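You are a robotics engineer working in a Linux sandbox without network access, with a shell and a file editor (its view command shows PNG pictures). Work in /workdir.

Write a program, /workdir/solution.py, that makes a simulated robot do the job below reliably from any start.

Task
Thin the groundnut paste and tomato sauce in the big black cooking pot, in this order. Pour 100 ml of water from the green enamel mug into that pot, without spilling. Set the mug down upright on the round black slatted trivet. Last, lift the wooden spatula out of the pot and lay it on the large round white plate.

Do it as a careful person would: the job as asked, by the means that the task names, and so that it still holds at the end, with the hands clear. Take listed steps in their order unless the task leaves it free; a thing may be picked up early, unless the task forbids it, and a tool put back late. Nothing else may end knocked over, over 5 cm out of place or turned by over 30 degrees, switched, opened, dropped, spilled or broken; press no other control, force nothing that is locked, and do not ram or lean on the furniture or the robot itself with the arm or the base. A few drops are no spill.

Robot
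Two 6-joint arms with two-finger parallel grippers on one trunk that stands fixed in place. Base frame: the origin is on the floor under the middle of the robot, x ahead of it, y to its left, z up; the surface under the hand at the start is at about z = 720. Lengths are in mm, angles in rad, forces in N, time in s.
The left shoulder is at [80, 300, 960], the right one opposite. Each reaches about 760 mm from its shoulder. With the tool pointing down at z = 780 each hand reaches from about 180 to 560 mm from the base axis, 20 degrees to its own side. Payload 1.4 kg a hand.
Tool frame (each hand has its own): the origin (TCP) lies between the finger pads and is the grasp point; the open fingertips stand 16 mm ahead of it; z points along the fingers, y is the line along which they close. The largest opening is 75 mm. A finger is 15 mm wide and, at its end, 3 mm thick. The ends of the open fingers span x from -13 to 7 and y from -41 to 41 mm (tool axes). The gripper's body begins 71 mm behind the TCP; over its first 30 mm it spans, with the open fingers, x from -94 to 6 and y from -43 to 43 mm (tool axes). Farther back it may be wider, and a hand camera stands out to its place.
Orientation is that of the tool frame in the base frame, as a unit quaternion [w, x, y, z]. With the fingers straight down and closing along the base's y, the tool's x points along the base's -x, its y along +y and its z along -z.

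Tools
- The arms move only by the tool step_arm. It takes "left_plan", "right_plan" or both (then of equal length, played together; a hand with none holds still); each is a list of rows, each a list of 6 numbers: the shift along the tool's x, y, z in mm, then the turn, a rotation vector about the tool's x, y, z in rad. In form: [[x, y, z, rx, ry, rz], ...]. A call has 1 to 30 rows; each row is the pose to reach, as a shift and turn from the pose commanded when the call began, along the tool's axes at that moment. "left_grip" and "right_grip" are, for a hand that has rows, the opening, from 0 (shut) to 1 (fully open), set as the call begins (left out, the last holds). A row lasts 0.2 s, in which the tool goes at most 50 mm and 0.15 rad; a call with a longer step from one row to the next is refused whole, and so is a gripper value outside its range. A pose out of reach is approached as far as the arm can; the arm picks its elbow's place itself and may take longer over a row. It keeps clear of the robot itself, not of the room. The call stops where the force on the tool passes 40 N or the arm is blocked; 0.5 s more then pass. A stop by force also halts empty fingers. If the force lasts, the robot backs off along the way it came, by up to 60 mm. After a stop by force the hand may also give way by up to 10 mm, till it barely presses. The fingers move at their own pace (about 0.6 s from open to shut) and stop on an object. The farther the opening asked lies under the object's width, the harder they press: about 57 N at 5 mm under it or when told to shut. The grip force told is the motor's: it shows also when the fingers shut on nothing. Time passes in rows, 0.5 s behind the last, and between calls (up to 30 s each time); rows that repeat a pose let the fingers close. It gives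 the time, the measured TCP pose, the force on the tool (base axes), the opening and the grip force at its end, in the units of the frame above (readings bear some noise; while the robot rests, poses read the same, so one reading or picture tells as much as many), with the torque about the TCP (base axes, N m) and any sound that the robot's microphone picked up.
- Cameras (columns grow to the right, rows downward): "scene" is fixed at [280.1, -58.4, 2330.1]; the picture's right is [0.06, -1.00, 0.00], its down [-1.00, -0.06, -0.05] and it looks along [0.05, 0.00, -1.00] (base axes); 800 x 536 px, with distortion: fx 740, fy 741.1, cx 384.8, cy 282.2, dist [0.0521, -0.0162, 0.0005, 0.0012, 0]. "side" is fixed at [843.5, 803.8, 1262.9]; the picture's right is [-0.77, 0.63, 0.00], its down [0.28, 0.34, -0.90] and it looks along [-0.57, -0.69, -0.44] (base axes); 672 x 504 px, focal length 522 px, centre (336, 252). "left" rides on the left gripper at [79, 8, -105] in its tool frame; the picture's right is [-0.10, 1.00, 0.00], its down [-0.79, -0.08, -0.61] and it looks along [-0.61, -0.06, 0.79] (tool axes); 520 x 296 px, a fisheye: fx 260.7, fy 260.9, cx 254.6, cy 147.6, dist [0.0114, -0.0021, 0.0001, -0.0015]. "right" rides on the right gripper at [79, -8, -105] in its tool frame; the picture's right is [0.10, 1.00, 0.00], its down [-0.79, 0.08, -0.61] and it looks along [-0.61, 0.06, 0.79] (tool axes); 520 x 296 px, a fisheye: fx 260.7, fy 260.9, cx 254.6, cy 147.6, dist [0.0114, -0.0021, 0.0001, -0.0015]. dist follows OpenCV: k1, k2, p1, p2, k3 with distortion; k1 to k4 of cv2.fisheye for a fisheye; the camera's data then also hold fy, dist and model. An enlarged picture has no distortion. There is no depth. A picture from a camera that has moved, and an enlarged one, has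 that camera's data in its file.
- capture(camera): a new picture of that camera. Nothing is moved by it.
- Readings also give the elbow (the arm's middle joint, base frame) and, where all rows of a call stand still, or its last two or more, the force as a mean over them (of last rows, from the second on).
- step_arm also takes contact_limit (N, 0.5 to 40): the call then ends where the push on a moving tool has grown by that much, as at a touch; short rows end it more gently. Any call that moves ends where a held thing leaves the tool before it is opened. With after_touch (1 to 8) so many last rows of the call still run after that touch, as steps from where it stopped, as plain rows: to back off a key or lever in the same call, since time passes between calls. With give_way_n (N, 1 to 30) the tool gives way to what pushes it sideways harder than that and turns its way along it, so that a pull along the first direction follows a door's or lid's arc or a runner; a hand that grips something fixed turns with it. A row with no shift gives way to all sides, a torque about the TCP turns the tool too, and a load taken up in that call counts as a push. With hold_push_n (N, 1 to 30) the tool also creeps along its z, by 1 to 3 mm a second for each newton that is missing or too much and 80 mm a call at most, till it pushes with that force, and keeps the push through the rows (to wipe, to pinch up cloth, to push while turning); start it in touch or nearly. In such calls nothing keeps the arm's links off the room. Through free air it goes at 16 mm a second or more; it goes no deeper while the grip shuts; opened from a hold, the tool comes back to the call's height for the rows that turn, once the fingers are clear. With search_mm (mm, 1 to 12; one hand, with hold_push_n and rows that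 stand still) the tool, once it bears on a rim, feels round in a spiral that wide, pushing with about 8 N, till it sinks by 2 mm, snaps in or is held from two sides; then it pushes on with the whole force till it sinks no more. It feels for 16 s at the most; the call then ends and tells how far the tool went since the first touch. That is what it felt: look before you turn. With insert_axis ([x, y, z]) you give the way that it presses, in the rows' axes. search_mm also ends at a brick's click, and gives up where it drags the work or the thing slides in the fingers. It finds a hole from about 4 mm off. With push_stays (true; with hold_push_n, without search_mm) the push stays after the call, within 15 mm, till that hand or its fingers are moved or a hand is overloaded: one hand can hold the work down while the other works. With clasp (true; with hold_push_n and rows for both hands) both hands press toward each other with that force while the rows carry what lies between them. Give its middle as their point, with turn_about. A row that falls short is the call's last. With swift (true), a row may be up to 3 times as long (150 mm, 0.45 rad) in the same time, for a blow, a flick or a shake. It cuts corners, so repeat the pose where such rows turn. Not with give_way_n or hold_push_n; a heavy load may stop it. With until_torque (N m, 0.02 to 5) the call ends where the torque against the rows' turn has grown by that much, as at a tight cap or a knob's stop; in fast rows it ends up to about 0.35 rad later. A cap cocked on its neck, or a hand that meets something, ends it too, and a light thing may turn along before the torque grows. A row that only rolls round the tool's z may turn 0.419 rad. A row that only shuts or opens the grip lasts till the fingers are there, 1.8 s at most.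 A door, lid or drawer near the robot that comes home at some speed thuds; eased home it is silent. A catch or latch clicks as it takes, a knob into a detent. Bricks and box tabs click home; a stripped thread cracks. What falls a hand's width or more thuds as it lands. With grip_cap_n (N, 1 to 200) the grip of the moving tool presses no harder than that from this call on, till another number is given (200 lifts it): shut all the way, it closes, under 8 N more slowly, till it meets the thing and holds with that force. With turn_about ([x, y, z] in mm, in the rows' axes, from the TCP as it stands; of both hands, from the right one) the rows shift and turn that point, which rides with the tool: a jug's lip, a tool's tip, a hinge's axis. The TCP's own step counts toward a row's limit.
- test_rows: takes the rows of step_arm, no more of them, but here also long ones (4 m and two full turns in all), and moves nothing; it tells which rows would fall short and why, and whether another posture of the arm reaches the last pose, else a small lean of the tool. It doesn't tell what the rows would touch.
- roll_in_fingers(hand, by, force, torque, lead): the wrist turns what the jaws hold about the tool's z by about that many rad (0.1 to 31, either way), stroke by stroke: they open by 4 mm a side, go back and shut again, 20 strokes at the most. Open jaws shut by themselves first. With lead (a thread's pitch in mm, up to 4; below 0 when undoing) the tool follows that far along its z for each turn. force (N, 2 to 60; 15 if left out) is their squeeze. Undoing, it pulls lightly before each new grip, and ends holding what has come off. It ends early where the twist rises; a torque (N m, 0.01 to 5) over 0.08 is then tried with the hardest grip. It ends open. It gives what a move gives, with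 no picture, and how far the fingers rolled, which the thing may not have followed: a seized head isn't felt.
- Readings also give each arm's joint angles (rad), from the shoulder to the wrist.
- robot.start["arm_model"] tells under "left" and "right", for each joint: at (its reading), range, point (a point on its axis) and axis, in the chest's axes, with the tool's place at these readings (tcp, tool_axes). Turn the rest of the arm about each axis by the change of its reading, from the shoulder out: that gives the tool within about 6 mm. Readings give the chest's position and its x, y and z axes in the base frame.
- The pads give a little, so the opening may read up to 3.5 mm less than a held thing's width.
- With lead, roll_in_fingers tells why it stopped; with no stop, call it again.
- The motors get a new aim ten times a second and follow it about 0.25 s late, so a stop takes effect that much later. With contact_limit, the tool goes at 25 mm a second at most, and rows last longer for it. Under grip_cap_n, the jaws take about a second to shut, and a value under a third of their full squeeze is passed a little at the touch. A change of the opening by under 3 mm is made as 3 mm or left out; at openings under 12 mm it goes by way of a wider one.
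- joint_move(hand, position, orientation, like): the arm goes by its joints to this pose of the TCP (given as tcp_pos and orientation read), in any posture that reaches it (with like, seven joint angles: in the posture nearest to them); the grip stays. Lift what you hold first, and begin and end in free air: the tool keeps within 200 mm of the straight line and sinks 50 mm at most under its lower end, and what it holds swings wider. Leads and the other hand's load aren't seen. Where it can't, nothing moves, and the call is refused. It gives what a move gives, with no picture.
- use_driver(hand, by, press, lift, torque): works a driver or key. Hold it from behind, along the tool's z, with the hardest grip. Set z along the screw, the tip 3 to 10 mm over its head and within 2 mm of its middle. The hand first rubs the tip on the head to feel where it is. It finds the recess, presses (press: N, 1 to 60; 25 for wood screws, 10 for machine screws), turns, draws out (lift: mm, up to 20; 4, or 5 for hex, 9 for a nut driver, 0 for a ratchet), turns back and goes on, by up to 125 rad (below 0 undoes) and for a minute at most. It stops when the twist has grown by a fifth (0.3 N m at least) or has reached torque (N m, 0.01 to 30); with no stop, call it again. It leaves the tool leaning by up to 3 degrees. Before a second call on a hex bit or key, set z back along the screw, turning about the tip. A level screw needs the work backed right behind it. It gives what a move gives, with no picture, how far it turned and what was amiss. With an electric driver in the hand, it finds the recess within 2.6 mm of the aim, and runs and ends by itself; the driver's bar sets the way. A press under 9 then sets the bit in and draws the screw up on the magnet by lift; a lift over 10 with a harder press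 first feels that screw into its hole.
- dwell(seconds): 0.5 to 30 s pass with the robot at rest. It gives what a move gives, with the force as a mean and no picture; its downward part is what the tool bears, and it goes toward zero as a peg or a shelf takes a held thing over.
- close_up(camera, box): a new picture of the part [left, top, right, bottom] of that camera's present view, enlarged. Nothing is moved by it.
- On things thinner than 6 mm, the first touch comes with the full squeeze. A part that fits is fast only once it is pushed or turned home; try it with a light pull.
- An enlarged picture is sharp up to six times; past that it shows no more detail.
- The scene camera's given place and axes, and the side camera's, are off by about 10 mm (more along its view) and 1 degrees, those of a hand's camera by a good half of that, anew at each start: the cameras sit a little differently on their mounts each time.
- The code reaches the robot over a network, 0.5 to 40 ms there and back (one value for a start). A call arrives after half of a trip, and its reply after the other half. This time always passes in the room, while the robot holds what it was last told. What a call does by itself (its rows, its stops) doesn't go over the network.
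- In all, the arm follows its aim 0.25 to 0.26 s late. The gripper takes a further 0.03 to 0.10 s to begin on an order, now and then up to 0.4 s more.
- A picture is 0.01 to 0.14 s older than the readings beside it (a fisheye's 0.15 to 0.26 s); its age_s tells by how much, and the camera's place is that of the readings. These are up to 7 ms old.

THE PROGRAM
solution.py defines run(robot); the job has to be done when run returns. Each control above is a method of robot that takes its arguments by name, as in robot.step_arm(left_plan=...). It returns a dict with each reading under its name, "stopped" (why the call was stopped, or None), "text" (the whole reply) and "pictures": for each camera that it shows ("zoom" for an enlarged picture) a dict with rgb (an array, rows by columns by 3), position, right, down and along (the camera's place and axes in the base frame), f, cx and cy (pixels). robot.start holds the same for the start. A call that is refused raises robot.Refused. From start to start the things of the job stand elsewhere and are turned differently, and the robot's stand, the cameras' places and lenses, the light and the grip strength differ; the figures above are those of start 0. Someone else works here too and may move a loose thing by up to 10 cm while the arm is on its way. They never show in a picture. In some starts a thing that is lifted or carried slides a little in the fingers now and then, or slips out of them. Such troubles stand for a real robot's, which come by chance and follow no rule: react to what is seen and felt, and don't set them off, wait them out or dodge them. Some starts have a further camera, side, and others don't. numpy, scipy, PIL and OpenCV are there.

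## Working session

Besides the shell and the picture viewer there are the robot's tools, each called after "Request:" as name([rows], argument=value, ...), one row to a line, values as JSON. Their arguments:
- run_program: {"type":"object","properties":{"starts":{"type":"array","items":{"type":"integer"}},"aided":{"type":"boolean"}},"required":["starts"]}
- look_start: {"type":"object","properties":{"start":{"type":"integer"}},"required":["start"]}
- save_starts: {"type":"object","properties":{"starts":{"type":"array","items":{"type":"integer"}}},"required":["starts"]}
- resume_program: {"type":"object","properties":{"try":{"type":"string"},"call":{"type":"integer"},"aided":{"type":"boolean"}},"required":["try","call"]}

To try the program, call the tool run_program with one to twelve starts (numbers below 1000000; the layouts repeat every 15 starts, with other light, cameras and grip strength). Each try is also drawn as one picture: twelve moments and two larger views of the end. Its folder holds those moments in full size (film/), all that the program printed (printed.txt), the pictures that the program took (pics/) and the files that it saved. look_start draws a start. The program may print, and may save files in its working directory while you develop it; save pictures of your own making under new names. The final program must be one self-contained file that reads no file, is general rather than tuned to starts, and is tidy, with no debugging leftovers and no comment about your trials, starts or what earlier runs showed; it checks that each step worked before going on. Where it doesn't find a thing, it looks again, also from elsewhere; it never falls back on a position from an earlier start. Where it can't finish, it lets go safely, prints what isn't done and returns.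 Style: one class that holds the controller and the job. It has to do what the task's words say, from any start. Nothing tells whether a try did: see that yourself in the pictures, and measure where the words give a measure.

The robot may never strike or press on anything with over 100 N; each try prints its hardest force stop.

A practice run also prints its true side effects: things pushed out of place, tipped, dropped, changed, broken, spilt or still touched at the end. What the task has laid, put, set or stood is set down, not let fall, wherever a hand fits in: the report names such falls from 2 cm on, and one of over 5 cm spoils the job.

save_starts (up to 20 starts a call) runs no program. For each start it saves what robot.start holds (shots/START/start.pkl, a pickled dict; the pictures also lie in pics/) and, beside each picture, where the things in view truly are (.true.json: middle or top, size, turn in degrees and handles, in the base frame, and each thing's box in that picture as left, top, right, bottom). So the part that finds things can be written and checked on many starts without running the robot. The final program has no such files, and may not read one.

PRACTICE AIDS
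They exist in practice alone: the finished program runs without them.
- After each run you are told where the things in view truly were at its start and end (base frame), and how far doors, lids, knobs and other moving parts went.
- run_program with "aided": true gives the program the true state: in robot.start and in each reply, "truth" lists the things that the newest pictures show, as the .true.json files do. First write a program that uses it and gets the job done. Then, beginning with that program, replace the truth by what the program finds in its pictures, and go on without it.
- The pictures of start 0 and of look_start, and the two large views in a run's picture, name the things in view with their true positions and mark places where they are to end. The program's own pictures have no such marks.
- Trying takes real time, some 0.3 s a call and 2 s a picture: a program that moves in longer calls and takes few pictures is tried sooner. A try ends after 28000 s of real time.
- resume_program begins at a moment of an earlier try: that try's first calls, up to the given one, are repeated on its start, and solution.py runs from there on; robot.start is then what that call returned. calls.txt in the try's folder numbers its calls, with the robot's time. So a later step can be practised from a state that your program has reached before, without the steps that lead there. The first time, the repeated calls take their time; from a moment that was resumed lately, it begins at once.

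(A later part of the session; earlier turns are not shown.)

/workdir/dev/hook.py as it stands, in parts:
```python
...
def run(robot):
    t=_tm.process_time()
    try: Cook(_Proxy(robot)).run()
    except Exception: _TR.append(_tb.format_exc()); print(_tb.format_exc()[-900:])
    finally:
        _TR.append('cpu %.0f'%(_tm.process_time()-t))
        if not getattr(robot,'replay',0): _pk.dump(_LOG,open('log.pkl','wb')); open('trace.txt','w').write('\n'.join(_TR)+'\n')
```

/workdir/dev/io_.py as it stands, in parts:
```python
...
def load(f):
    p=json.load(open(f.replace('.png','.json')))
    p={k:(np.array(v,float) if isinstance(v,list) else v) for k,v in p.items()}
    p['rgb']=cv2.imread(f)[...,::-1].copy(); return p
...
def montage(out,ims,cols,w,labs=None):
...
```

View /workdir/runs/006_start0/film.png

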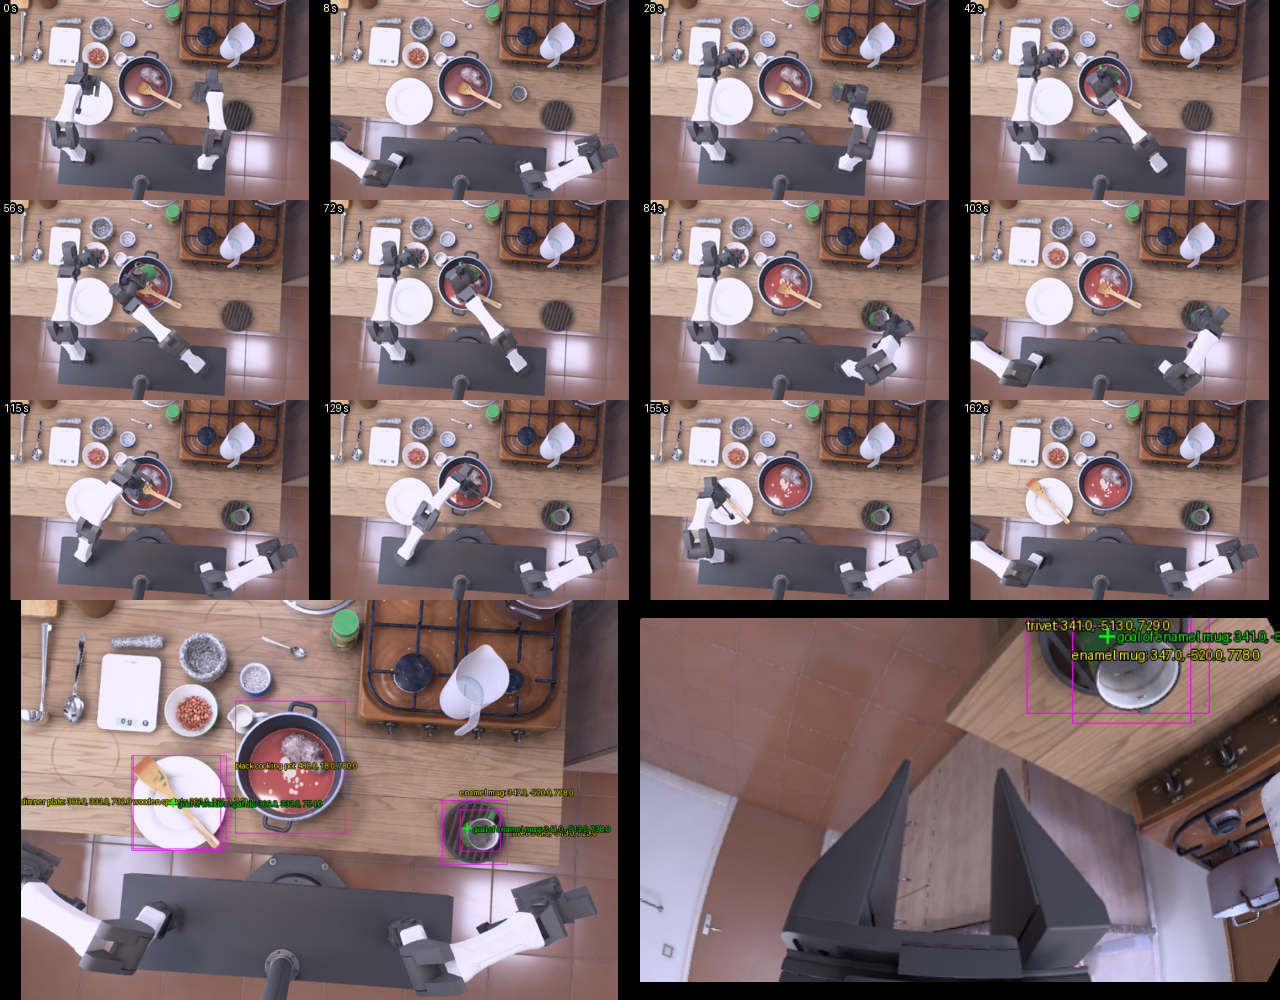

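```bash
cd /workdir; ls -la runs/006_start0 runs/006_start3; head -c 1500 runs/006_start0/calls.txt; ls runs/006_start0/pics | head -80
```

```text
runs/006_start0:
total 1632
drwxr-xr-x 4 agent agent    4096 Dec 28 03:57 .
drwxr-xr-x 9 agent agent    4096 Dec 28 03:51 ..
-rw-r--r-- 1 agent agent    2036 Jan  1  1970 calls.txt
drwxr-xr-x 2 agent agent    4096 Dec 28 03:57 film
-rw-r--r-- 1 agent agent 1586986 Jan  1  1970 film.png
drwxr-xr-x 2 agent agent    4096 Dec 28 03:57 pics
-rw-r--r-- 1 agent agent     173 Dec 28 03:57 printed.txt
-rw-r--r-- 1 agent agent   54869 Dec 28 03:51 solution.py

runs/006_start3:
total 1480
drwxr-xr-x 4 agent agent    4096 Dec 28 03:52 .
drwxr-xr-x 9 agent agent    4096 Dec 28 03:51 ..
-rw-r--r-- 1 agent agent     414 Jan  1  1970 calls.txt
drwxr-xr-x 2 agent agent    4096 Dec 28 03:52 film
-rw-r--r-- 1 agent agent 1432125 Jan  1  1970 film.png
drwxr-xr-x 2 agent agent    4096 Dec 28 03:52 pics
-rw-r--r-- 1 agent agent     149 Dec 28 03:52 printed.txt
-rw-r--r-- 1 agent agent   54869 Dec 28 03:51 solution.py
1 3.8 s step_arm
2 7.7 s step_arm
3 7.7 s capture
4 8.1 s close_up
5 10.3 s capture
6 10.4 s capture
7 14.1 s step_arm
8 14.1 s capture
9 14.4 s close_up
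10 20.0 s step_arm
11 21.3 s step_arm
12 21.3 s capture
13 22.5 s step_arm
14 25.0 s step_arm
15 25.0 s capture
16 28.1 s step_arm
17 28.1 s capture
18 29.5 s step_arm
19 30.9 s step_arm
20 31.6 s step_arm
21 32.8 s step_arm
22 35.1 s step_arm
23 35.1 s capture
24 35.6 s capture
25 42.4 s step_arm
26 42.4 s capture
27 42.4 s close_up
28 44.8 s step_arm
29 44.8 s capture
30 44.8 s close_up
31 49.3 s step_arm
32 49.3 s capture
33 49.3 s close_up
34 53.5 s step_arm
35 53.5 s capture
36 53.5 s close_up
37 55.8 s step_arm
38 55.8 s capture
39 55.9 s close_up
40 57.8 s step_arm
41 57.8 s capture
42 57.8 s close_up
43 62.8 s step_arm
44 62.8 s capture
45 62.8 s close_up
46 65.6 s step_arm
47 67.7 s step_arm
48 69.6 s step_arm
49 71.7 s step_arm
50 71.7 s capture
51 78.3 s step_arm
52 79.2 s step_arm
53 79.2 s capture
54 79.5 s capture
55 82.4 s step_arm
56 84.1 s step_arm
57 84.1 s capture
58 85.0 s step_arm
59 86.0 s step_arm
60 86.9 s step_arm
61 87.8 s step_arm
62 88.7 s step_arm
63 89.6 s step_arm
64 90.9 s step_arm
65 91.8 s step_arm
66 94.8 s step_arm
67 96.5 s step_arm
68 96.5 s capture
69 96.8 s close_up
70 102.6 s step_arm
71 105.1 s step_arm
72 105.1 s capture
73 108.6 s step_arm
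74 115.3 s step_arm
75 116.2 s step_arm
76 116.2 s capture
77 120.2 s step_arm
78 120.2 s capture
79 121.6 s step_arm
80 123.7 s step_arm
81 123000_left.json
000_left.png
000_right.json
000_right.png
000_scene.json
000_scene.png
000_side.json
000_side.png
004_scene.json
004_scene.png
005_zoom.json
005_zoom.png
006_left.json
006_left.png
007_right.json
007_right.png
010_right.json
010_right.png
011_zoom.json
011_zoom.png
015_left.json
015_left.png
018_right.json
018_right.png
021_right.json
021_right.png
028_right.json
028_right.png
029_left.json
029_left.png
032_left.json
032_left.png
033_zoom.json
033_zoom.png
035_left.json
035_left.png
036_zoom.json
036_zoom.png
039_left.json
039_left.png
040_zoom.json
040_zoom.png
042_left.json
042_left.png
043_zoom.json
043_zoom.png
046_left.json
046_left.png
047_zoom.json
047_zoom.png
049_left.json
049_left.png
050_zoom.json
050_zoom.png
053_left.json
053_left.png
054_zoom.json
054_zoom.png
060_scene.json
060_scene.png
064_right.json
064_right.png
065_right.json
065_right.png
069_right.json
069_right.png
082_right.json
082_right.png
083_zoom.json
083_zoom.png
087_scene.json
087_scene.png
092_left.json
092_left.png
094_left.json
094_left.png
098_left.json
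098_left.png
100_left.json
100_left.png
```

```bash
cd /workdir/dev; sed -i "s/if not getattr(robot,'replay',0): _pk/_pk/" hook.py; python - <<'E'
from dv import *
d='/workdir/runs/006_start0/pics/'
fs=['010_right','011_zoom','018_right','021_right','028_right','029_left','046_left','047_zoom','050_zoom','054_zoom','064_right','069_right','082_right','083_zoom','092_left','094_left']
montage('a.png',[load(d+f+'.png')['rgb'] for f in fs],4,440,fs)
E
ls /workdir/runs/006_start0/pics | tail -12
```

```text
100_left.json
100_left.png
107_left.json
107_left.png
108_left.json
108_left.png
110_left.json
110_left.png
127_scene.json
127_scene.png
128_zoom.json
128_zoom.png
```

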